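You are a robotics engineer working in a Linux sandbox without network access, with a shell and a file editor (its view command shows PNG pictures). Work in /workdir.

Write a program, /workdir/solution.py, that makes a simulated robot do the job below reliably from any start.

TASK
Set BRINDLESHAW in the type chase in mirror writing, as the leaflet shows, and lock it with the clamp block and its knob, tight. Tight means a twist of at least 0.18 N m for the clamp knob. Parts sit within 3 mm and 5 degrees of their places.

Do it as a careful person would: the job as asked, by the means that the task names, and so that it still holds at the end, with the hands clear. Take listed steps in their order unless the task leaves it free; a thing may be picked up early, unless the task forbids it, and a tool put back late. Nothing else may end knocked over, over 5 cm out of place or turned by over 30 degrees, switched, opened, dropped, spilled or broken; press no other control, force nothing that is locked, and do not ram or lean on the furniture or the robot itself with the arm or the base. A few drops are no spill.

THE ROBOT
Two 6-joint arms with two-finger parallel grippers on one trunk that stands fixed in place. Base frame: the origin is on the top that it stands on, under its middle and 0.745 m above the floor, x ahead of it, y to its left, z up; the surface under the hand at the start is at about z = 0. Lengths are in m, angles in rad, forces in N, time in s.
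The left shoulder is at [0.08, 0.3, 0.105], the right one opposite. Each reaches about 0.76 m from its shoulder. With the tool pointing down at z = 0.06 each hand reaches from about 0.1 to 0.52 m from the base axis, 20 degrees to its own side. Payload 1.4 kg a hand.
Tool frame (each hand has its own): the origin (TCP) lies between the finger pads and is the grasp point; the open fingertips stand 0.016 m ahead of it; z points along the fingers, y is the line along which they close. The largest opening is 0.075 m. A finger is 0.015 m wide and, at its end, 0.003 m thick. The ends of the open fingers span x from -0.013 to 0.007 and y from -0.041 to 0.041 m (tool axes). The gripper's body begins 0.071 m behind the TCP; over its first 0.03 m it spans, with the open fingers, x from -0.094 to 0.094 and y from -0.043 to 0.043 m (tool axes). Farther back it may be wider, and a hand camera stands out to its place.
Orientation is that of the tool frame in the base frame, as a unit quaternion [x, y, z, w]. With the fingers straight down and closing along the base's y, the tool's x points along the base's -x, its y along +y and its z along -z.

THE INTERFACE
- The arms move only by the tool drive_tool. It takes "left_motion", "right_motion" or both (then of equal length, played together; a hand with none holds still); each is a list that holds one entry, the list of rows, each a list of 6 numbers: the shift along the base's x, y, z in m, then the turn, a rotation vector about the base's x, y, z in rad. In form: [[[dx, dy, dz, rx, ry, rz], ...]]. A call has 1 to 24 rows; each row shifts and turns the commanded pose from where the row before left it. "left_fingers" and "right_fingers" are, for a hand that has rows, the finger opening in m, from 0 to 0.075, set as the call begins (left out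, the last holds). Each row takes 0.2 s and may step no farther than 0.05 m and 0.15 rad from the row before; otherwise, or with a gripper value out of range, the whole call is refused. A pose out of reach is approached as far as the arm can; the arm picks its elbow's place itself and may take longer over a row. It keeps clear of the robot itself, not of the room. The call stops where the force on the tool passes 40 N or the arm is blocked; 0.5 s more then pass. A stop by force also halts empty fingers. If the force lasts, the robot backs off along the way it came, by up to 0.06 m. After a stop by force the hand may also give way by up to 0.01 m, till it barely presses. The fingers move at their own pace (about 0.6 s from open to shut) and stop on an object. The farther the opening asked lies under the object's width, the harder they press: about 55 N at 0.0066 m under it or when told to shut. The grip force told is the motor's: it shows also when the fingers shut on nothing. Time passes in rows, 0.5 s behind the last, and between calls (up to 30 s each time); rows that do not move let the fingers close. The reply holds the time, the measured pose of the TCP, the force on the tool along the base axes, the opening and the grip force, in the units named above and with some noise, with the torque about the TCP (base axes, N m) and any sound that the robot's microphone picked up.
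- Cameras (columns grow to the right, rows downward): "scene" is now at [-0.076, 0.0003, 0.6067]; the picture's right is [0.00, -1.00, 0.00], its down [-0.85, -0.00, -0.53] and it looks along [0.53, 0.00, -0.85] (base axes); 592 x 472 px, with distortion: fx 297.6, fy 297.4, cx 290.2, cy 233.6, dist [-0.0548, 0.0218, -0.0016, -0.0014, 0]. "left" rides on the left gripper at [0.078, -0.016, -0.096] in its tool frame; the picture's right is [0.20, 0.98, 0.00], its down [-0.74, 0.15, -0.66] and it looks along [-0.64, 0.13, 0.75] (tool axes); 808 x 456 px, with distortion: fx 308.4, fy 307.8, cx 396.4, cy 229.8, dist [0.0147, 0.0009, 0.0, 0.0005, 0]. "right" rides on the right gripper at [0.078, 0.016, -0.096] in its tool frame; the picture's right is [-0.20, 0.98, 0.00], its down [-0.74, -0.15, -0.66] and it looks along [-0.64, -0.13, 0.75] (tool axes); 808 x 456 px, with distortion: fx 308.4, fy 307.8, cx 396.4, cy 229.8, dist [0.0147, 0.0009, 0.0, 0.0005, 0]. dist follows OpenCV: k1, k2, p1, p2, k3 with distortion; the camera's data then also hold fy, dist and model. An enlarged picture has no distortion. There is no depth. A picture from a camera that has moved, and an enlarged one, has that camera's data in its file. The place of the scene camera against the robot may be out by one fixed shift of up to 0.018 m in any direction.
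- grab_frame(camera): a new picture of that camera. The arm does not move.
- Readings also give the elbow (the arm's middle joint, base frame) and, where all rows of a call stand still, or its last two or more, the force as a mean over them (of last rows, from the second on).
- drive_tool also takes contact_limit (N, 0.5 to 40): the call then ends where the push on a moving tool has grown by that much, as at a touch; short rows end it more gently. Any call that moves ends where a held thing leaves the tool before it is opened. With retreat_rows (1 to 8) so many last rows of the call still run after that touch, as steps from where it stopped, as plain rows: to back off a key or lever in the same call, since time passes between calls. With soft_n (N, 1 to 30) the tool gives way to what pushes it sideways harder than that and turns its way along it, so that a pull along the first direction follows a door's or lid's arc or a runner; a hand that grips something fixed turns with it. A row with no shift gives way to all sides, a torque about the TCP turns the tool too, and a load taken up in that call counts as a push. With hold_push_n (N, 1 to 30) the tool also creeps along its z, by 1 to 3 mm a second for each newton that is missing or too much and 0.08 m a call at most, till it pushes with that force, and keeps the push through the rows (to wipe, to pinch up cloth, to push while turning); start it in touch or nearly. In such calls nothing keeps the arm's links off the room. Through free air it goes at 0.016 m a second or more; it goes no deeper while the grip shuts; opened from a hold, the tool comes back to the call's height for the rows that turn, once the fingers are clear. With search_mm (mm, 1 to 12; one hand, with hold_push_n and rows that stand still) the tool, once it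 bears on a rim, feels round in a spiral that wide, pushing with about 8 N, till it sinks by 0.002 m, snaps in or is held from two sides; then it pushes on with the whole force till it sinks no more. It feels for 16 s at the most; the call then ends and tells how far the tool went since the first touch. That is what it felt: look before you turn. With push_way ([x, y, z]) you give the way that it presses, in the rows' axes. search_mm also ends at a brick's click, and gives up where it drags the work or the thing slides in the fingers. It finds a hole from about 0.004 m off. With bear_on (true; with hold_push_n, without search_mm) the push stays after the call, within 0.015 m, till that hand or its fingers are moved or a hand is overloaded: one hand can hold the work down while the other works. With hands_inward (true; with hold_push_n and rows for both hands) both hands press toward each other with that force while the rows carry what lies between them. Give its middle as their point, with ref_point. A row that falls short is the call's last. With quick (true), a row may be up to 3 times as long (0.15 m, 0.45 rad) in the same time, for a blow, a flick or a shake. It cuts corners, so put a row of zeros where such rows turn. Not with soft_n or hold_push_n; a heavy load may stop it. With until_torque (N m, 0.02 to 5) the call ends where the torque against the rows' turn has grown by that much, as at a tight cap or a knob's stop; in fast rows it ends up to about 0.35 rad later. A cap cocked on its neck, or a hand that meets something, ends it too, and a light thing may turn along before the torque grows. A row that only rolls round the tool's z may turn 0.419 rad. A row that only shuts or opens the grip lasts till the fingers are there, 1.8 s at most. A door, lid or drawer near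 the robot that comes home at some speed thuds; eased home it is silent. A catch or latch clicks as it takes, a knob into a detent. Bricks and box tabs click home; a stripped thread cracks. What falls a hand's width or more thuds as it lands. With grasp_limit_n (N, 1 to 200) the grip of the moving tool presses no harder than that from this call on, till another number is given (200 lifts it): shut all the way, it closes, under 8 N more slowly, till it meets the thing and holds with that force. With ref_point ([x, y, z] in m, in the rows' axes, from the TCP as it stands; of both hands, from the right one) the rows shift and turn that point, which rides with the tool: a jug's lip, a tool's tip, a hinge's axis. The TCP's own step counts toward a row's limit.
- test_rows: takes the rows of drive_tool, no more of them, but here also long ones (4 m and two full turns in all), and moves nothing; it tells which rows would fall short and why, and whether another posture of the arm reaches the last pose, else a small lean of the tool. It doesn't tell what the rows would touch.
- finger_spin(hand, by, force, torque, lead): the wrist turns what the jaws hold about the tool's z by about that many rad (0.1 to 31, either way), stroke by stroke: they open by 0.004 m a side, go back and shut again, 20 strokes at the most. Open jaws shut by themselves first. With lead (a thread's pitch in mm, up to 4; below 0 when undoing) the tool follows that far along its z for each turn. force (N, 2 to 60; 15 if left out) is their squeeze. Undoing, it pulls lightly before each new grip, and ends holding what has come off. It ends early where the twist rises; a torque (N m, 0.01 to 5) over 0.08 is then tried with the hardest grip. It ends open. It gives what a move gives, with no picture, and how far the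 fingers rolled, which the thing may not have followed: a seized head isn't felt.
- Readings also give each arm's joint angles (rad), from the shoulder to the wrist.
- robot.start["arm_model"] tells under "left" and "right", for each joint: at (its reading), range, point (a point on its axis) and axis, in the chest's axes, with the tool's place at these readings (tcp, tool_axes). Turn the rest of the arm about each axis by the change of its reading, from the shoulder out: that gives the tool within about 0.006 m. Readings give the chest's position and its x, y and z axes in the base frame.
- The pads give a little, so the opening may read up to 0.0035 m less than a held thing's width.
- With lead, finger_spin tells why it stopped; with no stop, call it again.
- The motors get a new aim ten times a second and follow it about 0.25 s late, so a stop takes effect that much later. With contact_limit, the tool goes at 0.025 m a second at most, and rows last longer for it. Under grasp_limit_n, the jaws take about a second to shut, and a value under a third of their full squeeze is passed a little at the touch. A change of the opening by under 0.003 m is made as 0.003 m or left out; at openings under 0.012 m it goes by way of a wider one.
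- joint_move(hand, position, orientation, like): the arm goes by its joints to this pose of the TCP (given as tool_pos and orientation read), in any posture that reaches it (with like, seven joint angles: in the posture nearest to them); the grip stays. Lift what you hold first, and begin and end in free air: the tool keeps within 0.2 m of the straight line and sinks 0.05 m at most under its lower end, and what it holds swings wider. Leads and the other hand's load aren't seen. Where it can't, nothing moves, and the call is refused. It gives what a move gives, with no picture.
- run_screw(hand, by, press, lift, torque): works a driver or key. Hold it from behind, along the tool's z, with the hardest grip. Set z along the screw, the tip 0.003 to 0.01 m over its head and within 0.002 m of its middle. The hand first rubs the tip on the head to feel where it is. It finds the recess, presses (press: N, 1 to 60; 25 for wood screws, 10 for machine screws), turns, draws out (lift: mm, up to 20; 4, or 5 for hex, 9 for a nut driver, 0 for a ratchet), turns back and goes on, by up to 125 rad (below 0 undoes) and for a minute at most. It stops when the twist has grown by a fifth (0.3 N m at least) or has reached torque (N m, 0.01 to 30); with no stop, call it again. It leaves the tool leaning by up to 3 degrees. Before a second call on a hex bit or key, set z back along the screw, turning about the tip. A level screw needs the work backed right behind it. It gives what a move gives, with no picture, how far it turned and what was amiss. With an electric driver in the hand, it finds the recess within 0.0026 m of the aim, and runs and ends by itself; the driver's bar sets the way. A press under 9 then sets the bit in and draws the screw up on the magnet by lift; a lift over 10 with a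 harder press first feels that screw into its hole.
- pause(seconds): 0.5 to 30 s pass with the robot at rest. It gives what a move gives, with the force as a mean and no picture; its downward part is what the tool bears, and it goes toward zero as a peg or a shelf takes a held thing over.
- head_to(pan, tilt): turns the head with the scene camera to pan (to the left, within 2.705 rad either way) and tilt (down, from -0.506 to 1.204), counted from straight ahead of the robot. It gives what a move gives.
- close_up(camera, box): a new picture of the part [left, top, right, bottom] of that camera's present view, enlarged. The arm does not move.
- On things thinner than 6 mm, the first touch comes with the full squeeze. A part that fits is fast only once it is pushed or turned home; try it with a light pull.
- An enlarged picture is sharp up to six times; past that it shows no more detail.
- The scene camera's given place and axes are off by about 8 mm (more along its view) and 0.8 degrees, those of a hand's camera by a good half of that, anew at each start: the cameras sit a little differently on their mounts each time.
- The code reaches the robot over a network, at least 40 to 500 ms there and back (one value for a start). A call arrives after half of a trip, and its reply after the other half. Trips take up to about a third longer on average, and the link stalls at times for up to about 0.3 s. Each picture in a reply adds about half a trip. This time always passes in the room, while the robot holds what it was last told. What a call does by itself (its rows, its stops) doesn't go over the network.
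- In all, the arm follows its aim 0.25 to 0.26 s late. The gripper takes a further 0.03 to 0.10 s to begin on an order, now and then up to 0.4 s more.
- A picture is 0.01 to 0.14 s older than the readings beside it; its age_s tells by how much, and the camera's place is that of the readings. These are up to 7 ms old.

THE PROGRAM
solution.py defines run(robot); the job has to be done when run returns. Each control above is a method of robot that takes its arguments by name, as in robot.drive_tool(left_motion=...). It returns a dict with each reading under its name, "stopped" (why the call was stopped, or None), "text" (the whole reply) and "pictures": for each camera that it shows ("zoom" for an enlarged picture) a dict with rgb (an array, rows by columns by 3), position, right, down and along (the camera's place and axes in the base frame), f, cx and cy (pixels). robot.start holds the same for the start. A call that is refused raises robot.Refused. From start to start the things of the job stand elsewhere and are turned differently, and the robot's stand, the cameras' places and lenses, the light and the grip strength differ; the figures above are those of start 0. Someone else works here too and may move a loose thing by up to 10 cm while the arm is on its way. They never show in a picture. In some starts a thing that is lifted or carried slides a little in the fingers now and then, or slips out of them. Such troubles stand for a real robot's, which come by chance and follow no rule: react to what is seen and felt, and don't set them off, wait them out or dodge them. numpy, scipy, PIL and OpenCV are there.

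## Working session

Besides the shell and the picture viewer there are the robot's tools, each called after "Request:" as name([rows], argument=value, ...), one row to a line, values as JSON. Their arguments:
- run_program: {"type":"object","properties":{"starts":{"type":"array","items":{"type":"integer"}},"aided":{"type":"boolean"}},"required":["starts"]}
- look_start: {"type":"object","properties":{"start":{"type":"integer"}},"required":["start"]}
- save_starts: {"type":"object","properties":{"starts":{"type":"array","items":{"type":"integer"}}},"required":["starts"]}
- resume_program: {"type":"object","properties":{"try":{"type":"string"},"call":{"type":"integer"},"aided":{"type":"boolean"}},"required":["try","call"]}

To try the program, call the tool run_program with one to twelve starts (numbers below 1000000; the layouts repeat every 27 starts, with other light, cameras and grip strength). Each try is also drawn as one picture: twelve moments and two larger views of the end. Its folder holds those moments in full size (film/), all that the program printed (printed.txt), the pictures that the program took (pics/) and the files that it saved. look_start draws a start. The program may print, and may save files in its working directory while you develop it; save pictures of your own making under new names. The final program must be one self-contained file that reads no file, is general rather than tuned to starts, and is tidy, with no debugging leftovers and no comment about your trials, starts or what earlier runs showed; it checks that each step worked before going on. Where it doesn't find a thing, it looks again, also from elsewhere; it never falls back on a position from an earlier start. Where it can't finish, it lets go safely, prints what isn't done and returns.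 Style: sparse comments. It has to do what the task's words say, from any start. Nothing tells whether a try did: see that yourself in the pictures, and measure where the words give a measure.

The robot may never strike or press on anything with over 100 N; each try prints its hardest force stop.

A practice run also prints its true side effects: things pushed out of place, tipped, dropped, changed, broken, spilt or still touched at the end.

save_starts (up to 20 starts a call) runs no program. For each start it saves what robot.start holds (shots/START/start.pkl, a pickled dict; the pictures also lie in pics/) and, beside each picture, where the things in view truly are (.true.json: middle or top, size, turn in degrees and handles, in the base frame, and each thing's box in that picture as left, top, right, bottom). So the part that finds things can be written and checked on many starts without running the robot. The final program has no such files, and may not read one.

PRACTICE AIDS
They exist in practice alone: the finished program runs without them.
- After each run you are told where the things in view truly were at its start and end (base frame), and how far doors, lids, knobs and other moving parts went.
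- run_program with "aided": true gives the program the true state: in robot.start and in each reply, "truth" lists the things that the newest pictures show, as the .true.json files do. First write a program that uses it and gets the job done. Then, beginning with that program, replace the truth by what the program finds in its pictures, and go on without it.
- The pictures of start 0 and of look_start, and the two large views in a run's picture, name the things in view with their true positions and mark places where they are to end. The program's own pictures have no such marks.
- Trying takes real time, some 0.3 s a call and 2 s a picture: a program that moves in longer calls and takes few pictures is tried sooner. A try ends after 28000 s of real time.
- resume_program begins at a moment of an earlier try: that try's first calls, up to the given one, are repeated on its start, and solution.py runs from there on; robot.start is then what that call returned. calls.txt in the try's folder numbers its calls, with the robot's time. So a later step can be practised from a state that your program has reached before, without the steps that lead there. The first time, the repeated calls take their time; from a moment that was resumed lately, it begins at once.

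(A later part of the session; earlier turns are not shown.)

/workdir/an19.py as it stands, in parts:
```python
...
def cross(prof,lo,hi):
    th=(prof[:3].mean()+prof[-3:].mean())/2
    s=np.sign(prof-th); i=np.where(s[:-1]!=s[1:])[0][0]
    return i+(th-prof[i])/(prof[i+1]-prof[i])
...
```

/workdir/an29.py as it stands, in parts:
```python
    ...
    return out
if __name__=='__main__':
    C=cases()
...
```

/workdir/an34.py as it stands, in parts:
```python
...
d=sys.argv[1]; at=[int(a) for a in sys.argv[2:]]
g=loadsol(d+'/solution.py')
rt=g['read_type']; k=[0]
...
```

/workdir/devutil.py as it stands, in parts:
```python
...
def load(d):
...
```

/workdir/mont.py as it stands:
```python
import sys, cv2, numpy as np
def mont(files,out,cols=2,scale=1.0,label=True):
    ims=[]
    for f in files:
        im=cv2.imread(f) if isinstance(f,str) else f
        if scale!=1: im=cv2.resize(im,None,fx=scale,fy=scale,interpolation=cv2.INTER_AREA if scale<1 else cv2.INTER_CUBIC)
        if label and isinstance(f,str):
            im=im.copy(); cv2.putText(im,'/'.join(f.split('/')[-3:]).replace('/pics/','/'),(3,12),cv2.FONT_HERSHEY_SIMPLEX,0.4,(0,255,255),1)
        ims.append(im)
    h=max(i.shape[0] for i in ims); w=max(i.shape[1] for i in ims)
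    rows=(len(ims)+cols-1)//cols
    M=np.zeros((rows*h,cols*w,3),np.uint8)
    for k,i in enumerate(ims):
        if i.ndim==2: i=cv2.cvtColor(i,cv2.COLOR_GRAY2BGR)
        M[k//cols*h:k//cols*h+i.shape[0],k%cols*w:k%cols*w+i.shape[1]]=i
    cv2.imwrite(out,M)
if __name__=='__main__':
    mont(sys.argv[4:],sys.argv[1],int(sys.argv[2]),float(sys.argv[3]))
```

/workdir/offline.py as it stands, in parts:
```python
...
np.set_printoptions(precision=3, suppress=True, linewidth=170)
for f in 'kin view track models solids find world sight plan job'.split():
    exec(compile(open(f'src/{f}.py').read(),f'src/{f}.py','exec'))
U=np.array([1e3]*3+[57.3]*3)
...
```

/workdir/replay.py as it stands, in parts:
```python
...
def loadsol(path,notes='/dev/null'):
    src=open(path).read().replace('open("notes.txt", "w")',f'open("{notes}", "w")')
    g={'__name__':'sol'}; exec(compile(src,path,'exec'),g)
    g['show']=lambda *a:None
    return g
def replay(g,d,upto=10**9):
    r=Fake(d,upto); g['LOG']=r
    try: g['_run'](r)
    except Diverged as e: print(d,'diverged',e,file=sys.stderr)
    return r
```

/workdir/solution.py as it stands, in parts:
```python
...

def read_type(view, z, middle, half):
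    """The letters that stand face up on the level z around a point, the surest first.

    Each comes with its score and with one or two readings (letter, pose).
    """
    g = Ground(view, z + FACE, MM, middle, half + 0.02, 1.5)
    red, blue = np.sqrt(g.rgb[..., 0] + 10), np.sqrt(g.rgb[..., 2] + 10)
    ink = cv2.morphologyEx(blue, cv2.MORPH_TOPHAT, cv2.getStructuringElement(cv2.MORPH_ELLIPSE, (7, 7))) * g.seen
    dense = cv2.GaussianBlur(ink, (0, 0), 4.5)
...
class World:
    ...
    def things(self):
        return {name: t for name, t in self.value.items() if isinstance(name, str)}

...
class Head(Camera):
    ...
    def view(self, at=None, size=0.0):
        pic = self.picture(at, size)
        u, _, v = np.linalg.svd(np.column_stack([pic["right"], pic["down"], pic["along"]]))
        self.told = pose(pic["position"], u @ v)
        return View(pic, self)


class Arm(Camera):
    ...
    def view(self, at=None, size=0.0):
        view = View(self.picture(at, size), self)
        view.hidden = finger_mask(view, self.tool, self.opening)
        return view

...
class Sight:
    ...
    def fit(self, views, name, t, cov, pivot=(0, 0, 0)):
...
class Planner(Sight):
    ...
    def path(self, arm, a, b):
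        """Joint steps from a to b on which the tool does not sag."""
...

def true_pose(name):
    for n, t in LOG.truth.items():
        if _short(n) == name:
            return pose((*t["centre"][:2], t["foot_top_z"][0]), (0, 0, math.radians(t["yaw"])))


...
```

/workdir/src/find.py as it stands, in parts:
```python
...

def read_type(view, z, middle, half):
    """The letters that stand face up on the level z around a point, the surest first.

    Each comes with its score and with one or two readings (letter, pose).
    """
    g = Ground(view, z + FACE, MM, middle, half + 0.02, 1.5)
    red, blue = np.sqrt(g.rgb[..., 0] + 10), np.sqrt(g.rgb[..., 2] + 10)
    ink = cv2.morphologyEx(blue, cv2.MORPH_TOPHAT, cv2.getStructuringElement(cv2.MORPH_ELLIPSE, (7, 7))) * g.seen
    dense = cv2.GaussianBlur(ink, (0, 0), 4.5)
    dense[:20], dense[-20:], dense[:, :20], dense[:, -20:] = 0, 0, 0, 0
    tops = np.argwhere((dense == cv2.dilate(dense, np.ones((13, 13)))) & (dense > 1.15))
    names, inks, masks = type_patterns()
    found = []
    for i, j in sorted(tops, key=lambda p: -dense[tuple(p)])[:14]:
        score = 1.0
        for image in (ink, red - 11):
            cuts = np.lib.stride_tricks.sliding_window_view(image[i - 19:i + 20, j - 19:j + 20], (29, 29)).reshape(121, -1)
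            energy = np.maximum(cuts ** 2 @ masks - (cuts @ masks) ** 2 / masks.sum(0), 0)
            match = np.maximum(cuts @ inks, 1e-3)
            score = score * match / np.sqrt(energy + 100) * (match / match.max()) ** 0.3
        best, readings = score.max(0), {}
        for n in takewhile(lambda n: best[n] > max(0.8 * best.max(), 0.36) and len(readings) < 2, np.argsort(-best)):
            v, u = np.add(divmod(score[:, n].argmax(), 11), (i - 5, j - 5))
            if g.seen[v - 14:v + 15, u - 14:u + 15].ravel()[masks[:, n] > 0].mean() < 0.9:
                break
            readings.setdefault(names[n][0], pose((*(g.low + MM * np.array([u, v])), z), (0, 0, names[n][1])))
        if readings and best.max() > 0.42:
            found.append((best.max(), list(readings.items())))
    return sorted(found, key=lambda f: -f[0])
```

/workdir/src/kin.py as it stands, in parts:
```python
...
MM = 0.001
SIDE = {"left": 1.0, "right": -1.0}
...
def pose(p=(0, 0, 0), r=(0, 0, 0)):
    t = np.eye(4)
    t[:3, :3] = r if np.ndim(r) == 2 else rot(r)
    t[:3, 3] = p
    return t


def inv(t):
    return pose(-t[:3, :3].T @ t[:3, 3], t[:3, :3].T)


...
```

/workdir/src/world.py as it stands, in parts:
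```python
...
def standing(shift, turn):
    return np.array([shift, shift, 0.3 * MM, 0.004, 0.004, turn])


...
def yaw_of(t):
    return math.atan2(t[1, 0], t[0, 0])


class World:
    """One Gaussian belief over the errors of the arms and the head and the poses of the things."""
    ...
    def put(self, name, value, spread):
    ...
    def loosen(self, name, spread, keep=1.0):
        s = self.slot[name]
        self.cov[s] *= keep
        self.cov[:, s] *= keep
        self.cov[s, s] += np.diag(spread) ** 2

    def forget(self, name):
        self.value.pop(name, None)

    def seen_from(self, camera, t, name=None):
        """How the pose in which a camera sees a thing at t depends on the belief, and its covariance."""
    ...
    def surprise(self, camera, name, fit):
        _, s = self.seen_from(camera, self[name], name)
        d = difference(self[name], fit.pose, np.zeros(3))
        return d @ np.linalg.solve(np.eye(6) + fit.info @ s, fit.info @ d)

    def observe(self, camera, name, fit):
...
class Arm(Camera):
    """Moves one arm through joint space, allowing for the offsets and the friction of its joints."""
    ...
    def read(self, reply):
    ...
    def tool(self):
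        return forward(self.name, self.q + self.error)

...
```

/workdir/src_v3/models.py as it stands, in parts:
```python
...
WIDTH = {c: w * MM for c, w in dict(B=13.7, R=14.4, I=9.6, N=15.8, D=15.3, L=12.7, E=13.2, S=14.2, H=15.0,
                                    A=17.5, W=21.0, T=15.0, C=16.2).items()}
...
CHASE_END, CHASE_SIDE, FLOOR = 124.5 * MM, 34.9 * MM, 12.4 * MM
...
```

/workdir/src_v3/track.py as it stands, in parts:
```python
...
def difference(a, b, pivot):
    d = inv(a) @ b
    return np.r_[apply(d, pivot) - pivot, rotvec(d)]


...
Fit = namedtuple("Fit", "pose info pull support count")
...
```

View /workdir/v/a.png

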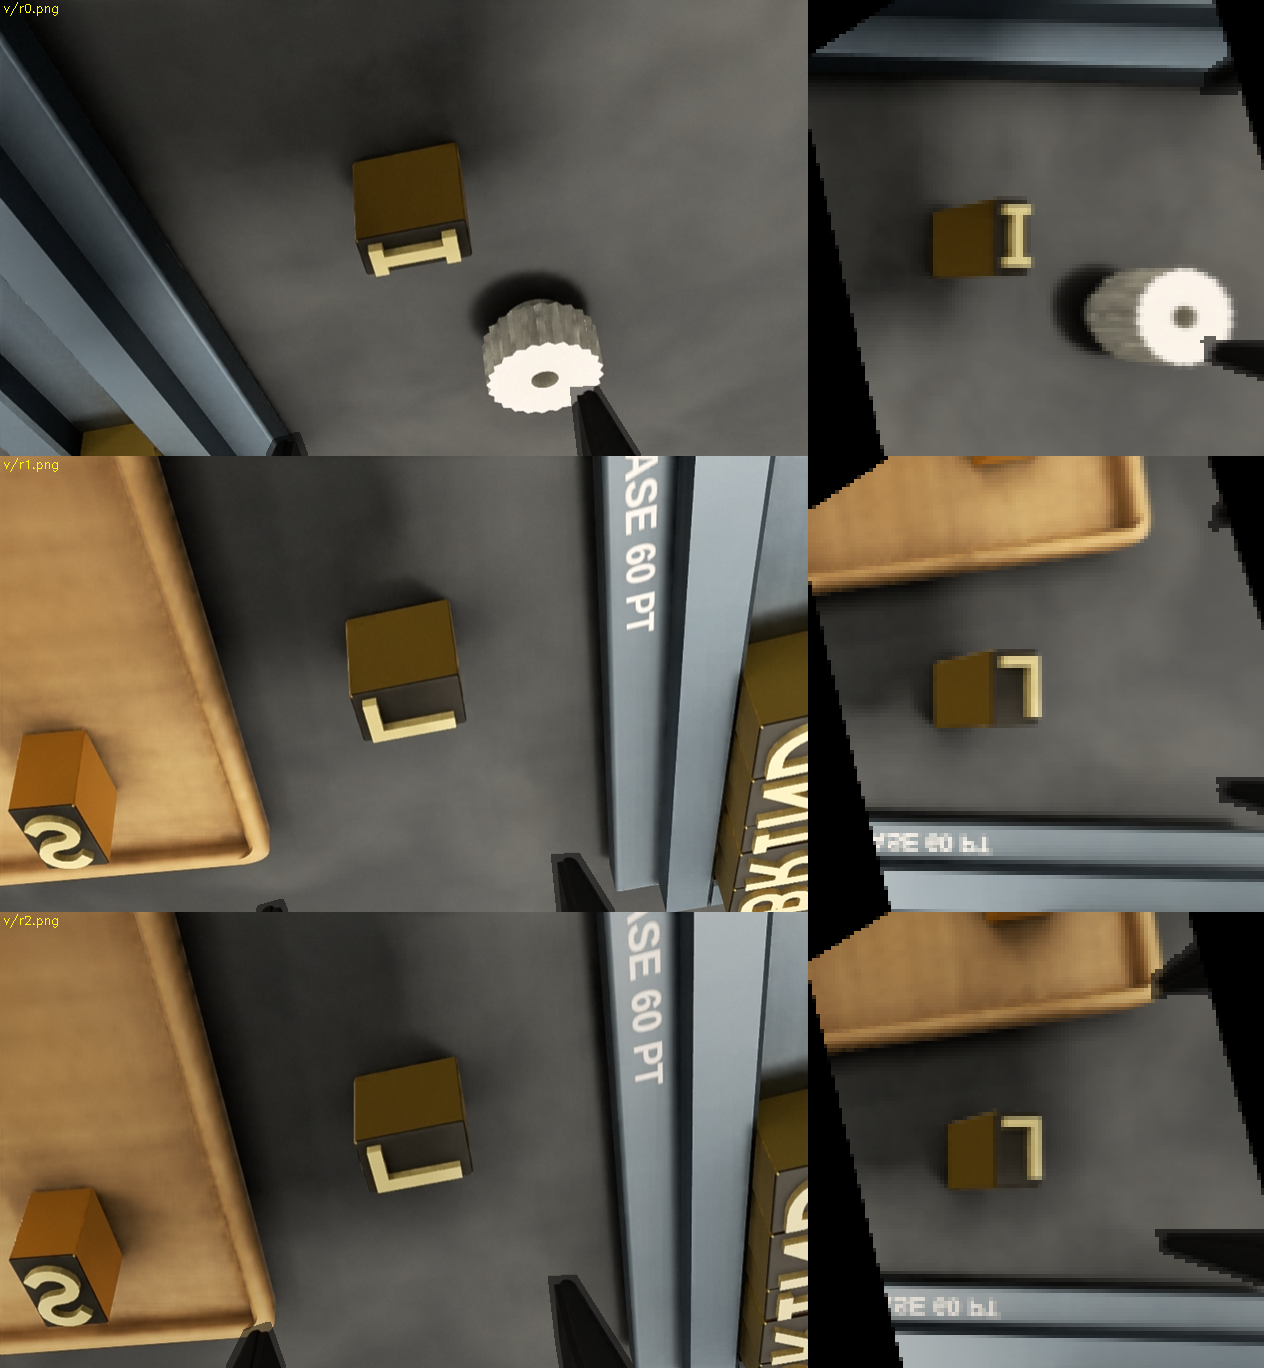

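```bash
cd /workdir && grep -A2 "verify left" runs/018_start6/notes.txt | grep -v "^--" | cut -c1-110 | sed -n 1,50p; cat > cap.py <<'EOF'
"""Replays runs and captures reader inputs and filter events."""
import sys,cv2,pickle,os
from replay import *
os.makedirs('cap',exist_ok=True)
for d in sys.argv[1:]:
    g=loadsol(d+'/solution.py'); R=[]; E=[]
    rt=g['read_type']
    def hook(view,z,middle,half):
        G=g['Ground'](view,z+g['FACE'],0.001,middle,half+0.02,1.5)
        T={g['_short'](n):t for n,t in g['LOG'].truth.items()}
        R.append(dict(n=g['LOG'].n,cam=view.camera.name,rgb=np.uint8(G.rgb),seen=G.seen,low=G.low,eye=view.eye,truth={k:(t['centre'],t['yaw']) for k,t in T.items() if len(k)==1},
                      belief={k:v.copy() for k,v in view.camera.world.things().items()}))
        return rt(view,z,middle,half)
    g['read_type']=hook
    A,H,S=g['Arm'],g['Head'],g['Sight']
    def wrap(cls,name,after):
        f=getattr(cls,name)
        def w(self,*a,**k):
            r=f(self,*a,**k); after(self,*a); return r
        setattr(cls,name,w)
    wrap(A,'read',lambda s,r:E.append(('read',s.name,s.q.copy(),getattr(s,'holds',None))))
    wrap(H,'turn',lambda s,p:E.append(('turn',)))
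    wrap(g['World'],'forget',lambda s,n:E.append(('forget',n)))
    ti=S.take_in
    def take(self,view,name,fit):
        c=view.camera; T=g['true_pose'](name)
        E.append(('see',c.name,name,g['inv'](c.eye)@fit.pose,fit.info,fit.pull,c.told if c.name=='scene' else c.lens,fit.support,g['LOG'].n,T))
        ti(self,view,name,fit)
    S.take_in=take
    try: replay(g,d)
    except Exception as e: print(d,repr(e))
    pickle.dump((R,E),open('cap/'+os.path.basename(d)+'.pkl','wb'))
    print(d,len(R),len(E),flush=True)
EOF
export OMP_NUM_THREADS=1; (python3 cap.py runs/018_start6 runs/016_start{0,1,2,3,4,5} > /tmp/c1.txt 2>&1 &) ; python3 cap.py runs/018_start1 runs/016_start{6,7,8,9,11,12} > /tmp/c2.txt 2>&1; cat /tmp/c1.txt /tmp/c2.txt
```

```text
30 verify left A 0.9 120 [ 0.7  2.7 -5.9 -0.7  0.3  3.9]
30 verify left T 0.87 110 [ 1.1  2.1 -2.7  0.1  0.1 -3.6]
30 verify left E 0.81 117 [ 0.1  1.6 -1.2 -0.1  1.2  4.6]
30 verify left R 0.82 111 [ 3.1  1.9 -3.5 -0.2 -0.2 -2.6]
30 verify left H 0.8 121 [ 2.8  2.4 -3.7 -0.3 -0.0 -3.7]
30 verify left I 0.3 96 [-1.1  0.5 -1.1  1.2 -0.3 -3.3]
30 verify left L 0.28 104 [ 0.6 -0.5  0.5 -2.5 -1.7  0.7]
30 verify left I 0.26 94 [ 0.6  0.1  0.5 -1.0 -2.4 -0.7]
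30 verify left T 0.26 109 [-1.4  3.6 -1.6 -2.2  1.0 -1.9]
30    truth A [-2.8  0.5 -0.1 -0.1] 
30    truth T [-3.0 -1.1 -0.1  0.2] 
33 verify left chase 0.72 415 [  4.3  -3.4   9.3   0.3   1.2 176.8]
33    truth chase [-4.3  6.6  0.1  0.3] 
34 contrast 1.39
34 verify left block 0.76 216 [ 3.3  0.2  3.6  0.2 -0.0  1.8]
34 MOVED 171 block
34    truth block [-13.0   1.7   0.4  -0.7] 
35 verify left E 0.85 117 [ 0.2  0.3  0.0 -0.0 -0.1 -3.8]
35 verify left I 0.91 87 [-0.2  1.1 -0.9 -0.1 -0.0  3.2]
35 verify left T 0.79 104 [-0.1 -0.0  0.2  0.1 -0.2  2.3]
35 verify left A 0.87 119 [ 0.1  0.8  0.1 -0.1 -0.1  2.9]
35 verify left H 0.87 123 [0.2 0.9 0.1 0.0 0.0 3.2]
35 verify left W 0.89 141 [ 0.2  0.7 -0.9 -0.1 -0.0 -4.3]
35 verify left R 0.87 121 [ 0.2  0.7  0.1 -0.0 -0.1  2.4]
35 MOVED 226 E
35    truth E [12.6  6.6 -4.0 -0.5] 
231 verify left B 0.79 111 [ 4.5  1.2 -3.7  0.3 -1.4  0.1]
231 MOVED 58 B
231    truth B [21.2 14.4 -0.1 -1.7] 
259 verify left W 0.87 91 [ 0.1  0.1  0.5 -0.2  0.2  2.2]
259 verify left R 0.89 103 [ 0.1 -0.4  0.1 -0.3 -0.3  2.5]
259    truth W [ 3.0  0.2  0.2 -1.5] 
259 MOVED 140 R
296 verify left I 0.89 93 [-0.8 -0.8  0.2 -0.3  0.8  2.0]
296 MOVED 92 I
296    truth I [-1.1 -2.4  0.1 -2.0] 
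440 verify left N 0.61 72 [-0.4 -0.3  0.4  0.5  0.2 -2.6]
440    truth N [ 7.6 -3.8  0.5 -0.7] 
441 settle [-2.9 -2.5  2.9] [-5.3  2.6  6.8 -4.5 -0.9 -7.9]
Not done: D, L, E, S, H, A, W, block, knob (not found: D).
runs/018_start6 367 599
runs/016_start0 146 965
runs/016_start1 102 870
Not done: W
runs/016_start2 103 574
runs/016_start3 28 646
Not done: L, E, S, H, A, W, block, knob (L lies elsewhere).
runs/018_start1 223 570
Not done: knob
runs/016_start6 28 698
runs/016_start7 35 835
runs/016_start8 30 563
Not done: I
runs/016_start9 13 192
runs/016_start11 35 672
runs/016_start12 42 751
```

```bash
cd /workdir && sleep 120; cat /tmp/c1.txt | tail -3; grep -c MOVED runs/016_start*/notes.txt runs/018_start*/notes.txt | tr '\n' ' '; sed -n 1,76p runs/018_start6/notes.txt | cut -c1-110 | grep -v "verify scene [A-Z] "
```

```text
runs/016_start4 29 621
Not done: I
runs/016_start5 20 198
runs/016_start0/notes.txt:0 runs/016_start1/notes.txt:0 runs/016_start11/notes.txt:1 runs/016_start12/notes.txt:2 runs/016_start2/notes.txt:2 runs/016_start3/notes.txt:0 runs/016_start4/notes.txt:0 runs/016_start5/notes.txt:6 runs/016_start6/notes.txt:0 runs/016_start7/notes.txt:1 runs/016_start8/notes.txt:3 runs/016_start9/notes.txt:0 runs/018_start1/notes.txt:0 runs/018_start6/notes.txt:13 1 lens 0.9559862106909672 [ 1.0 -2.4  1.1  0.4  0.5 -0.0]
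2 lens 0.9436853582381831 [ 7.4 -1.2 -6.5 -0.5 -0.1 -0.4]
5 verify scene card 0.96 93 [ -0.9 -16.5  12.0   0.0  -0.1   0.1]
5 NEW card
6 contrast -0.52
6 verify scene chase 0.82 1118 [  6.2  -9.1 -15.1   1.0  -0.9 179.2]
6 NEW chase
6    truth chase [ 0.6 -0.8 -0.1 -0.6] 
7 contrast 1.53
7 verify scene block 0.82 248 [ 0.8 -4.6  0.2  0.3 -0.1  1.7]
7 NEW block
7    truth block [ 0.8 -3.8 -0.0 -0.8] 
8 verify scene knob 0.28 164 [-1.8  3.0  0.1  0.0  0.0  0.9]
9 NEW A
9    truth A [-7.3  6.3 -0.1 -1.2] 
9 NEW W
9    truth W [-6.6  5.3 -0.0 -0.9] 
9 NEW E
9    truth E [-7.9  8.1 -0.0 -0.3] 
9 NEW H
9    truth H [-6.6  6.7 -0.0 -0.4] 
9 NEW I
9    truth I [-8.0  6.9 -0.0  0.0] 
9 NEW T
9    truth T [-7.8  7.8 -0.0 -0.2] 
9 NEW R
9    truth R [-6.5  6.6 -0.0 -0.8] 
13 verify scene card 0.78 71 [ 1.5  6.7 -9.4  0.2 -0.1  0.7]
14 verify scene knob 0.27 162 [-2.6  0.6 -0.2 -0.0 -0.0  1.6]
19 verify scene card 0.78 92 [ 2.6 -4.2  5.5 -0.1 -0.0 -0.1]
19    truth card [-2.0 16.8  0.1 -0.3] 
20 verify scene knob 0.27 162 [-0.7  4.0  0.1 -0.0  0.0  1.5]
23 reset aim [ 0.8  0.5 -0.7  0.2  0.0 -1.2]
23 route right 0 13 0.025
25 reset aim [ 0.8  0.4 -0.7  0.2  0.0 -1.2]
25 route left 0 13 0.025
27 route left 0 12 0.025
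30 verify left A 0.9 120 [ 0.7  2.7 -5.9 -0.7  0.3  3.9]
30 verify left T 0.87 110 [ 1.1  2.1 -2.7  0.1  0.1 -3.6]
30 verify left E 0.81 117 [ 0.1  1.6 -1.2 -0.1  1.2  4.6]
30 verify left R 0.82 111 [ 3.1  1.9 -3.5 -0.2 -0.2 -2.6]
30 verify left H 0.8 121 [ 2.8  2.4 -3.7 -0.3 -0.0 -3.7]
30 verify left I 0.3 96 [-1.1  0.5 -1.1  1.2 -0.3 -3.3]
30 verify left L 0.28 104 [ 0.6 -0.5  0.5 -2.5 -1.7  0.7]
30 verify left I 0.26 94 [ 0.6  0.1  0.5 -1.0 -2.4 -0.7]
30 verify left T 0.26 109 [-1.4  3.6 -1.6 -2.2  1.0 -1.9]
30    truth A [-2.8  0.5 -0.1 -0.1] 
30    truth T [-3.0 -1.1 -0.1  0.2] 
30    truth E [-3.1 -2.7 -0.1  0.8] 
30    truth R [-0.9 -3.2  0.0  0.1] 
30    truth H [-1.6 -3.5 -0.0 -0.3] 
30 route left 0 12 0.025
33 contrast -0.2
33 verify left chase 0.72 415 [  4.3  -3.4   9.3   0.3   1.2 176.8]
33    truth chase [-4.3  6.6  0.1  0.3] 
34 contrast 1.39
34 verify left block 0.76 216 [ 3.3  0.2  3.6  0.2 -0.0  1.8]
34 MOVED 171 block
34    truth block [-13.0   1.7   0.4  -0.7] 
35 verify left E 0.85 117 [ 0.2  0.3  0.0 -0.0 -0.1 -3.8]
35 verify left I 0.91 87 [-0.2  1.1 -0.9 -0.1 -0.0  3.2]
35 verify left T 0.79 104 [-0.1 -0.0  0.2  0.1 -0.2  2.3]
35 verify left A 0.87 119 [ 0.1  0.8  0.1 -0.1 -0.1  2.9]
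35 verify left H 0.87 123 [0.2 0.9 0.1 0.0 0.0 3.2]
```

```bash
cd /workdir/runs/018_start6; python3 ../../mont.py ../../v/a.png 2 1.0 fit_0033_chase_0.jpg fit_0033_chase_1.jpg; grep -B3 MOVED ../016_start{5,8,11,12}/notes.txt | grep -v truth | cut -c1-130 | head -40
```

```text
../016_start5/notes.txt-57 verify right B 0.76 121 [ 1.1  4.9 -7.6 -0.0  0.3  0.5]
../016_start5/notes.txt-57 verify right N 0.85 116 [-0.4  3.7 -7.0 -0.0  0.0  0.1]
../016_start5/notes.txt-57 verify right C 0.83 119 [ 4.5  8.6 -9.6 -0.0  0.1 -0.4]
../016_start5/notes.txt:57 MOVED 103 D
../016_start5/notes.txt:57 MOVED 117 L
../016_start5/notes.txt:57 MOVED 88 S
../016_start5/notes.txt:57 MOVED 123 B
../016_start5/notes.txt:57 MOVED 114 N
../016_start5/notes.txt:57 MOVED 117 C
--
../016_start8/notes.txt-13 verify scene card 0.92 80 [ 0.3  3.1 -8.7  0.1 -0.1  0.2]
../016_start8/notes.txt-18 verify scene card 0.74 86 [-0.9  6.1 -7.1 -0.1  0.0  1.2]
../016_start8/notes.txt:18 MOVED 42 card
--
../016_start8/notes.txt-49 verify right N 0.78 127 [ 0.4  0.5  0.1 -0.1 -0.2 -0.3]
../016_start8/notes.txt-49 verify right S 0.81 108 [-0.2  0.5 -0.6 -0.0  0.0  0.3]
../016_start8/notes.txt-49 verify right D 0.82 120 [ 0.4  0.9 -0.2 -0.0 -0.1 -0.1]
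../016_start8/notes.txt:49 MOVED 50655 L
--
../016_start8/notes.txt-61 verify scene chase 0.78 1112 [ -2.3   1.0   5.8  -0.7  -0.0 178.0]
../016_start8/notes.txt-65 verify scene card 0.72 144 [ -2.9 -14.5  11.6  -0.7   0.7   1.6]
../016_start8/notes.txt:65 MOVED 55 card
--
../016_start11/notes.txt:33 MOVED 41 R
--
../016_start12/notes.txt-31 verify left E 0.81 111 [-1.9 -1.1 -0.9 -0.1  0.1  0.9]
../016_start12/notes.txt-31 verify left H 0.76 113 [-1.8 -1.3 -1.3 -0.1  0.0 -0.5]
../016_start12/notes.txt-31 verify left R 0.82 89 [-0.4 -1.3 -0.7 -0.2 -0.2 -0.7]
../016_start12/notes.txt:31 MOVED 360994 L
--
../016_start12/notes.txt-48 verify right L 0.84 104 [-1.4 -0.1 -3.3 -0.6  0.2  0.8]
../016_start12/notes.txt-48 verify right S 0.78 117 [-2.3 -0.2 -2.4 -0.6  0.1  0.7]
../016_start12/notes.txt:48 MOVED 544960 L
```

View /workdir/v/a.png

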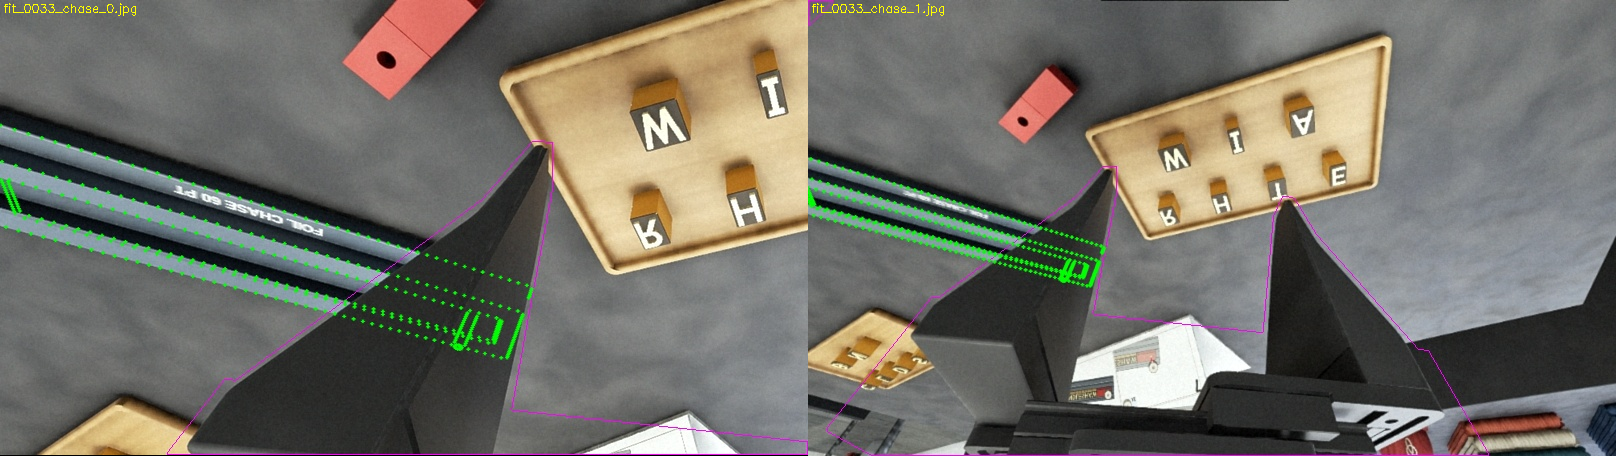

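```bash
cd /workdir && cat > an35.py <<'EOF'
"""Offline filter on captured events."""
import pickle,glob,sys,math,numpy as np
for f in 'kin view track models solids find world'.split():
    exec(compile(open(f'src/{f}.py').read(),f'src/{f}.py','exec'))
np.set_printoptions(precision=1,suppress=True,linewidth=170,floatmode='fixed')
U=np.array([1e3]*3+[57.3]*3)
D={f[4:-4]:pickle.load(open(f,'rb'))[1] for f in sorted(glob.glob('cap/*.pkl'))}
def free(t,point):
    axes=t[:3,:3].T
    return np.vstack([axes,np.cross(axes,point-t[:3,3])]),np.vstack([0*axes,axes])
class XH(Head):
    def __init__(s,w):
        s.world,s.name=w,'scene'
        w.put(("head","shift"),np.zeros(6),[0.008]*3+[0.002]*3); w.put(("head","mount"),np.zeros(6),[0.006,0.006,0.012,0.014,0.014,0.014])
class XA(Arm):
    def __init__(s,w,h,P):
        s.world,s.name,s.P=w,h,P; s.q=None
        w.put((h,'offset'),*s.OFFSET.copy()); w.put((h,'play'),np.zeros(6),s.PLAY*P['play'])
        w.put((h,'lens'),np.zeros(6),[P['lt']]*3+[P['lr']]*3); w.put((h,'base'),np.zeros(6),[P['bt']]*3+[P['br']]*3)
        w.put((h,'slow'),np.zeros(6),s.PLAY*P['slow'])
    def rd(s,q):
        h,w,P=s.name,s.world,s.P
        moved=0 if s.q is None else np.linalg.norm(q-s.q); s.q=q
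        keep=P['keep']*math.exp(-moved*P['dec'])
        w.value[h,'play']*=keep; w.loosen((h,'play'),s.PLAY*P['play']*math.sqrt(1-keep**2),keep)
        keep=math.exp(-moved*P['sdec'])
        w.value[h,'slow']*=keep; w.loosen((h,'slow'),s.PLAY*P['slow']*math.sqrt(1-keep**2),keep)
        w.loosen((h,'offset'),s.PLAY*P['walk']*math.sqrt(moved))
    @property
    def error(s): return sum(s.world[s.name,k] for k in ('offset','play','slow'))
    @property
    def eye(s):
        l,b=s.world[s.name,'lens'],s.world[s.name,'base']; B=pose((0.06,0.3*SIDE[s.name],0))
        return B@pose(b[:3],b[3:])@inv(B)@s.tool@s.lens@pose(l[:3],l[3:])
    def errors(s,p):
        e=Arm.errors(s,p); e[s.name,'slow']=e[s.name,'play']
        e[s.name,'lens']=free(s.eye,p); e[s.name,'base']=free(pose((0.06,0.3*SIDE[s.name],0)),p)
        return e
BASE=dict(play=1,keep=0.85,dec=1,walk=0.15,lt=1e-5,lr=1e-5,bt=1e-5,br=1e-5,slow=1e-3,sdec=0.3,nt=0.25e-3,nr=0.003,cap=1)
def runf(E,P,verbose=False,limit=420):
    w=World(); w.NOISE=np.diag([P['nt']]*3+[P['nr']]*3)**2
    C={'scene':XH(w),'left':XA(w,'left',P),'right':XA(w,'right',P)}; out=[]
    for e in E[:limit]:
        if e[0]=='read': C[e[1]].rd(e[2])
        elif e[0]=='turn': w.loosen(("head","mount"),[0.001]*3+[0.003]*3)
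        elif e[0]=='forget': w.forget(e[1])
        else:
            _,cam,name,T,info,pull,lens,sup,n,true=e; c=C[cam]
            if name=='card' or name=='knob': continue
            if cam=='scene': c.told=lens
            else: c.lens=lens
            fit=Fit(c.eye@T,info,pull,sup,0); sur=None
            if name in w:
                sur=w.surprise(c,name,fit); S=w.seen_from(c,w[name],name)[1]
                d=difference(w[name],fit.pose,np.zeros(3))
                if np.abs(d[:3]).max()<0.04:
                    out.append((sur,np.linalg.slogdet(np.eye(6)+info@S)[1],cam,name,n))
                    if verbose and sur>25: print('  ',n,cam,name,round(sur),round(sup,2),d*U,np.sqrt(np.diag(S))*U)
            if sur is None or sur>40:
                z=0 if true is None or name not in WIDTH else 0.004*(true[2,3]>0.002) if true[2,3]<0.008 else FLOOR
                w.put(name,pose((*fit.pose[:2,3],z),(0,0,yaw_of(fit.pose))),standing(0.05,0.3))
            w.observe(c,name,fit)
    return out
def score(P,keys=None):
    o=[x for k,E in D.items() if k!='018_start6' for x in runf(E,P)]
    s=np.array([x[0] for x in o]); l=np.array([x[1] for x in o])
    return round(float((np.minimum(s,40)+l).mean()),3),round(float(np.median(s)),1),int((s>25).sum()),int((s>40).sum()),len(s)
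if __name__=='__main__':
    for k,E in D.items():
        print(k); runf(E,BASE,True,2000)
EOF
OMP_NUM_THREADS=1 python3 an35.py 2>&1 | cut -c1-140 | head -90
```

```text
016_start0
016_start1
   706 left block 26 0.62 [ 1.0 -1.1  4.1 -0.4 -0.2  0.5] [1.8 1.4 0.9 0.3 0.4 0.4]
   708 left block 29 0.85 [-1.9  1.0 -2.7 -0.2  0.2 -0.3] [1.1 0.9 0.6 0.3 0.3 0.3]
016_start11
016_start12
016_start2
   140 right C 36 0.74 [-1.2 -1.6  5.8 -0.6 -0.7 -0.3] [1.9 1.8 1.2 0.4 0.4 0.6]
016_start3
   328 left E 28 0.84 [-1.1 -6.9 -3.7 -0.5  0.5 -0.5] [1.8 1.9 1.1 0.4 0.4 0.5]
016_start4
016_start5
   57 right D 105 0.8 [-11.7   3.5  -5.8  -0.2  -0.1  -0.2] [1.4 1.4 2.5 0.4 0.4 0.9]
   57 right L 126 0.79 [-10.6   4.0   2.7  -0.2  -1.0   1.1] [1.3 1.6 1.6 0.4 0.3 0.9]
   57 right S 98 0.74 [-7.3  2.4  2.9 -0.2 -1.1  3.8] [1.2 1.2 1.0 0.4 0.3 0.8]
   57 right B 137 0.76 [-8.8  6.4  4.0 -0.2 -1.1  0.6] [1.4 1.6 1.1 0.4 0.3 0.9]
   57 right N 128 0.85 [-7.4  5.6  3.5 -0.2 -1.4 -0.1] [1.3 1.4 0.9 0.4 0.3 0.8]
   57 right C 130 0.83 [-10.4   6.5   3.1  -0.0  -1.2  -0.1] [1.3 1.8 0.9 0.3 0.3 1.0]
   92 right chase 31 0.73 [-9.9 -7.5  1.8 -0.7  0.8  0.8] [2.9 2.6 2.0 0.4 0.4 0.5]
016_start6
   35 left block 36 0.74 [-0.3 -2.3  7.4  0.2  0.8  0.1] [3.6 3.8 1.2 0.4 0.5 0.5]
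016_start7
016_start8
016_start9
018_start1
018_start6
   33 left chase 44 0.72 [-19.8  -1.2   9.1   0.8  -0.4   0.5] [3.8 4.0 2.0 0.5 0.4 0.5]
   50 right chase 45 0.77 [28.4 -4.0  3.9 -0.4 -0.2 -0.5] [5.2 5.4 1.1 0.4 0.5 1.4]
   241 left chase 29 0.61 [-11.4   0.1   1.5  -0.0  -0.0   0.3] [2.3 2.3 1.4 0.4 0.4 0.5]
   440 left N 35 0.61 [9.4 1.5 0.8 0.5 0.0 0.0] [1.9 1.8 1.4 0.4 0.4 0.5]
```

```bash
cd /workdir && grep -n "right\|lens" runs/016_start5/notes.txt | sed -n 1,30p | cut -c1-110; cat > an36.py <<'EOF'
exec(open('an35.py').read().split("if __name__")[0])
import time
D.pop('016_start5')
t=time.time(); print('base',score(BASE),time.time()-t,flush=True)
for ch in eval(sys.argv[1]):
    print(ch,score({**BASE,**ch}),flush=True)
EOF
export OMP_NUM_THREADS=1; python3 an36.py "[dict(play=1.3),dict(play=0.75),dict(walk=0.3),dict(walk=0.05),dict(slow=1),dict(slow=1,play=0.6,walk=0.05),dict(lt=0.001,lr=0.005),dict(bt=0.002,br=0.004),dict(keep=0.95),dict(keep=0.7),dict(nt=0.0004),dict(nr=0.002),dict(nr=0.005)]"
```

```text
1:1 lens 0.8522373580178121 [ 8.3 -2.4 -9.9  0.0 -0.1  0.4]
2:2 lens 0.9022620138535657 [-6.0 -1.4  0.3  0.2  0.6  0.2]
42:25 route right 0 13 0.025
87:41 route right 0 1 0.025
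88:44 route right 0 12 0.025
89:47 verify right knob 0.19 162 [ 6.2  5.0 -2.7 -0.0  2.1  2.0]
90:48 verify right knob 0.14 164 [-16.6  -9.5   9.4   1.3  -0.3  -1.9]
91:51 route right 0 12 0.025
93:54 verify right chase 0.74 1019 [  36.2   21.1  -18.1  -10.6   -3.0 -177.3]
95:55 verify right block 0.37 114 [-9.0  6.2  0.1 -0.1  0.0 -4.5]
96:56 verify right knob 0.65 164 [ 5.9  6.5 -0.5 -0.1  0.5 -5.1]
99:57 verify right D 0.8 109 [-0.6  6.3 -6.9  0.0  0.0  0.1]
100:57 verify right L 0.79 103 [ 1.2  5.5 -6.9  0.1  0.1  0.1]
101:57 verify right S 0.74 114 [-2.3  4.9 -5.7 -0.0  0.2  2.9]
102:57 verify right B 0.76 121 [ 1.1  4.9 -7.6 -0.0  0.3  0.5]
103:57 verify right N 0.85 116 [-0.4  3.7 -7.0 -0.0  0.0  0.1]
104:57 verify right C 0.83 119 [ 4.5  8.6 -9.6 -0.0  0.1 -0.4]
117:59 route right 0 24 0.025
133:76 direct B right 0.64 [3.1 0.0 0.0]
134:76 route right 0 23 0.025
135:79 verify right B 0.74 123 [-1.6 -0.4 -1.5 -1.1  0.1  1.0]
148:88 route right 0 27 0.025
181:118 route right 0 33 0.023
base (23.886, 2.4, 3, 0, 1262) 3.1473336219787598
{'play': 1.3} (24.537, 2.0, 3, 0, 1262)
{'play': 0.75} (23.449, 3.0, 8, 2, 1262)
{'walk': 0.3} (23.899, 2.3, 4, 0, 1262)
{'walk': 0.05} (23.935, 2.6, 2, 0, 1262)
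{'slow': 1} (23.968, 2.0, 2, 0, 1262)
{'slow': 1, 'play': 0.6, 'walk': 0.05} (23.102, 2.6, 3, 1, 1262)
{'lt': 0.001, 'lr': 0.005} (23.344, 1.8, 3, 0, 1262)
{'bt': 0.002, 'br': 0.004} (23.079, 1.8, 2, 0, 1262)
{'keep': 0.95} (23.184, 2.5, 4, 0, 1262)
{'keep': 0.7} (24.503, 2.5, 3, 0, 1262)
{'nt': 0.0004} (24.203, 2.2, 3, 0, 1262)
{'nr': 0.002} (23.578, 2.5, 4, 0, 1262)
{'nr': 0.005} (24.64, 2.2, 2, 0, 1262)
```

```bash
cd /workdir && cat > an37.py <<'EOF'
import pickle,glob,sys,math,time,numpy as np
for f in 'kin view track models solids find'.split():
    exec(compile(open(f'src/{f}.py').read(),f'src/{f}.py','exec'))
if len(sys.argv)>1: exec(open(sys.argv[1]).read())
class G0:
    def __init__(s,r,*a): s.rgb,s.seen,s.low=np.float32(r['rgb']),r['seen'],r['low']
Ground=G0
from collections import Counter
st=Counter(); miss=[]; t0=time.time()
for f in sorted(glob.glob('cap/*.pkl')):
    R=pickle.load(open(f,'rb'))[0]
    if len(R)>70: R=R[:40]+R[40::5]+[r for r in R[40:] if r['n'] in (188,380)]
    for r in R:
        if not r['seen'].any(): continue
        F=read_type(r,0.004,None,0); cam='H' if r['cam']=='scene' else 'A'
        used=set()
        for c,(p,yaw) in r['truth'].items():
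            xy=r['belief'][c][:2,3] if c in r['belief'] and np.linalg.norm(r['belief'][c][:2,3]-p[:2])<0.03 else np.array(p[:2])
            near=[k for k,(s,rd) in enumerate(F) if np.linalg.norm(rd[0][1][:2,3]-xy)<0.026]; used|=set(near)
            j,i=np.rint((xy-r['low'])/MM).astype(int); m=24 if c in r['belief'] else 34
            if p[2]>0.02 or min(i,j)<m or max(i,j)>len(r['seen'])-m or r['seen'][i-m+8:i+m-8,j-m+8:j+m-8].mean()<0.99: continue
            tab='t' if p[2]<0.014 else ' '
            L=[[l for l,_ in F[k][1]] for k in near]
            res='first' if any(l[0]==c for l in L) else 'second' if any(c in l for l in L) else 'wrong' if L else 'none'
            st[cam+tab,res]+=1
            if res in('none','wrong'): miss.append((f[4:-4],r['n'],cam+tab,c,res,r['rgb'][i-24:i+24,j-24:j+24]))
        st[cam+' ','false']+=len(set(range(len(F)))-used); st[cam+' ','double']+=sum(len(rd)>1 for s,rd in F)
for k in sorted(st): print(k,st[k],end='; ')
print(time.time()-t0)
ims=[]
for m in miss[:60]:
    im=cv2.resize(m[5][:,:,::-1],(144,144),interpolation=cv2.INTER_NEAREST); cv2.putText(im,f'{m[0][1:3]}_{m[0][9:]} {m[1]} {m[2]}{m[3]} {m[4][0]}',(1,10),0,0.4,(255,255,0)); ims.append(im)
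ims+=[np.zeros((144,144,3),np.uint8)]*(-len(ims)%10)
if ims: cv2.imwrite('v/a.png',np.vstack([np.hstack(ims[k:k+10]) for k in range(0,len(ims),10)]))
EOF
OMP_NUM_THREADS=1 python3 an37.py
```

```text
('A ', 'double') 70; ('A ', 'false') 80; ('A ', 'first') 372; ('A ', 'none') 27; ('A ', 'second') 2; ('A ', 'wrong') 14; ('At', 'first') 51; ('At', 'none') 4; ('H ', 'double') 62; ('H ', 'false') 62; ('H ', 'first') 576; ('H ', 'none') 1; ('H ', 'wrong') 1; 25.40931248664856
```

View /workdir/v/a.png

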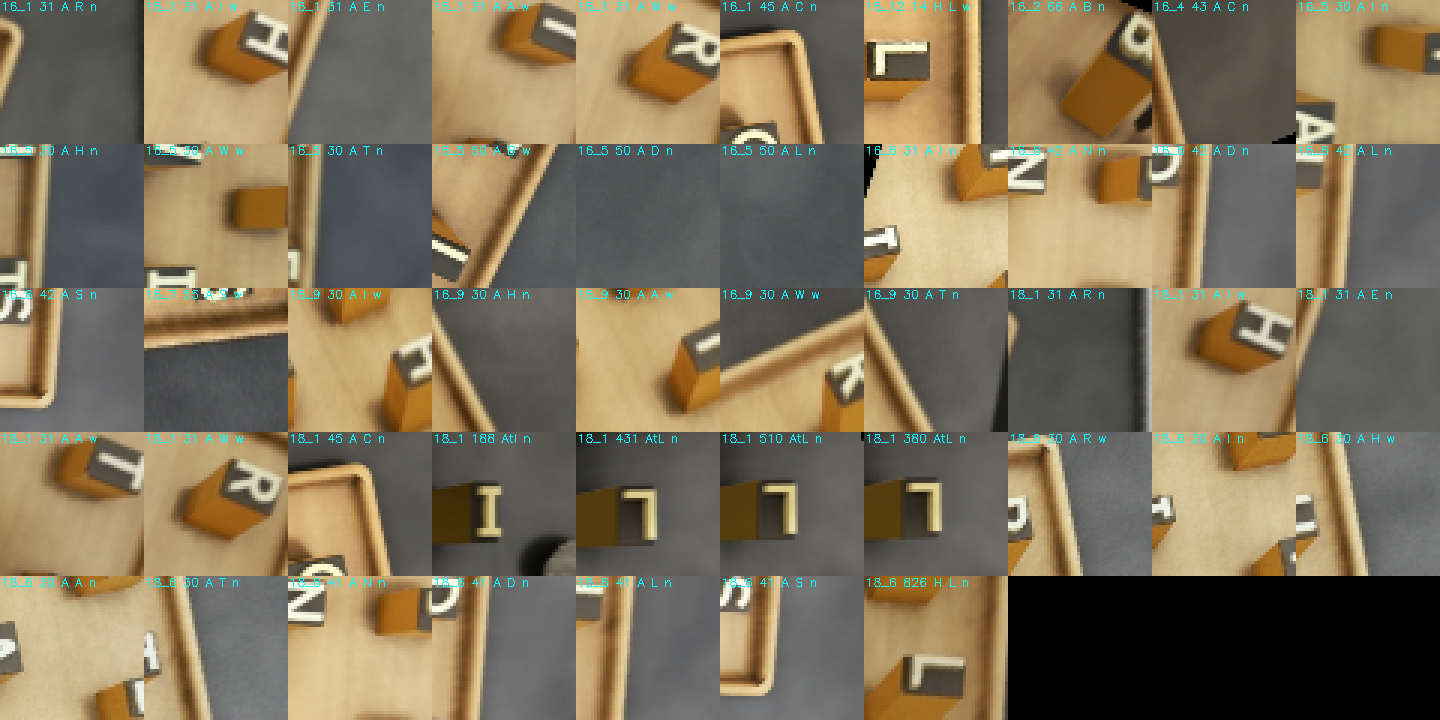

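```bash
cd /workdir && export OMP_NUM_THREADS=1; python3 - <<'EOF'
s=open('src/find.py').read(); s=s[s.index('def read_type'):]
open('/tmp/v1.py','w').write(s.replace('dense > 1.15','dense > 0.6').replace('[:14]','[:16]'))
s2=s.replace('''ink = cv2.morphologyEx(blue, cv2.MORPH_TOPHAT, cv2.getStructuringElement(cv2.MORPH_ELLIPSE, (7, 7))) * g.seen''','''disc = cv2.getStructuringElement(cv2.MORPH_ELLIPSE, (7, 7))
    ink = np.maximum(cv2.morphologyEx(blue, cv2.MORPH_TOPHAT, disc), 0.7 * cv2.morphologyEx(red, cv2.MORPH_TOPHAT, disc)) * g.seen''')
open('/tmp/v2.py','w').write(s2.replace('dense > 1.15','dense > 0.8').replace('[:14]','[:16]'))
open('/tmp/v3.py','w').write(s2.replace('0.7 * cv2','cv2').replace('dense > 1.15','dense > 1.0').replace('[:14]','[:16]'))
EOF
for v in 1 2 3; do python3 an37.py /tmp/v$v.py; done
```

```text
('A ', 'double') 128; ('A ', 'false') 142; ('A ', 'first') 372; ('A ', 'none') 27; ('A ', 'second') 2; ('A ', 'wrong') 14; ('At', 'first') 53; ('At', 'none') 2; ('H ', 'double') 148; ('H ', 'false') 163; ('H ', 'first') 576; ('H ', 'none') 1; ('H ', 'wrong') 1; 35.519168853759766
('A ', 'double') 224; ('A ', 'false') 208; ('A ', 'first') 372; ('A ', 'none') 23; ('A ', 'second') 2; ('A ', 'wrong') 18; ('At', 'first') 55; ('H ', 'double') 198; ('H ', 'false') 197; ('H ', 'first') 574; ('H ', 'none') 3; ('H ', 'wrong') 1; 34.66187787055969
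('A ', 'double') 418; ('A ', 'false') 323; ('A ', 'first') 371; ('A ', 'none') 16; ('A ', 'second') 4; ('A ', 'wrong') 24; ('At', 'first') 55; ('H ', 'double') 360; ('H ', 'false') 262; ('H ', 'first') 569; ('H ', 'none') 6; ('H ', 'second') 1; ('H ', 'wrong') 2; 30.29652452468872
```

```bash
cd /workdir && export OMP_NUM_THREADS=1; python3 - <<'EOF'
s=open('src/find.py').read(); s=s[s.index('def read_type'):]
s=s.replace('''ink = cv2.morphologyEx(blue, cv2.MORPH_TOPHAT, cv2.getStructuringElement(cv2.MORPH_ELLIPSE, (7, 7))) * g.seen''','''red_ground, blue_ground = (cv2.morphologyEx(image, cv2.MORPH_OPEN, cv2.getStructuringElement(cv2.MORPH_ELLIPSE, (7, 7)))
                               for image in (red, blue))
    ink = np.maximum(blue - blue_ground, 0.7 * (red - red_ground) * (red_ground < 11.5)) * g.seen''').replace('dense > 1.15','dense > 0.9').replace('[:14]','[:16]')
open('/tmp/v1.py','w').write(s)
s=s.replace('i - 19:i + 20, j - 19:j + 20','i - 20:i + 21, j - 20:j + 21').replace('reshape(121','reshape(169').replace('argmax(), 11), (i - 5, j - 5)','argmax(), 13), (i - 6, j - 6)')
open('/tmp/v2.py','w').write(s)
EOF
for v in 1 2; do python3 an37.py /tmp/v$v.py; done
```

```text
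('A ', 'double') 218; ('A ', 'false') 201; ('A ', 'first') 372; ('A ', 'none') 23; ('A ', 'second') 2; ('A ', 'wrong') 18; ('At', 'first') 55; ('H ', 'double') 204; ('H ', 'false') 202; ('H ', 'first') 575; ('H ', 'none') 2; ('H ', 'wrong') 1; 40.519516468048096
('A ', 'double') 218; ('A ', 'false') 204; ('A ', 'first') 372; ('A ', 'none') 23; ('A ', 'second') 2; ('A ', 'wrong') 18; ('At', 'first') 55; ('H ', 'double') 207; ('H ', 'false') 202; ('H ', 'first') 578; 57.52556133270264
```

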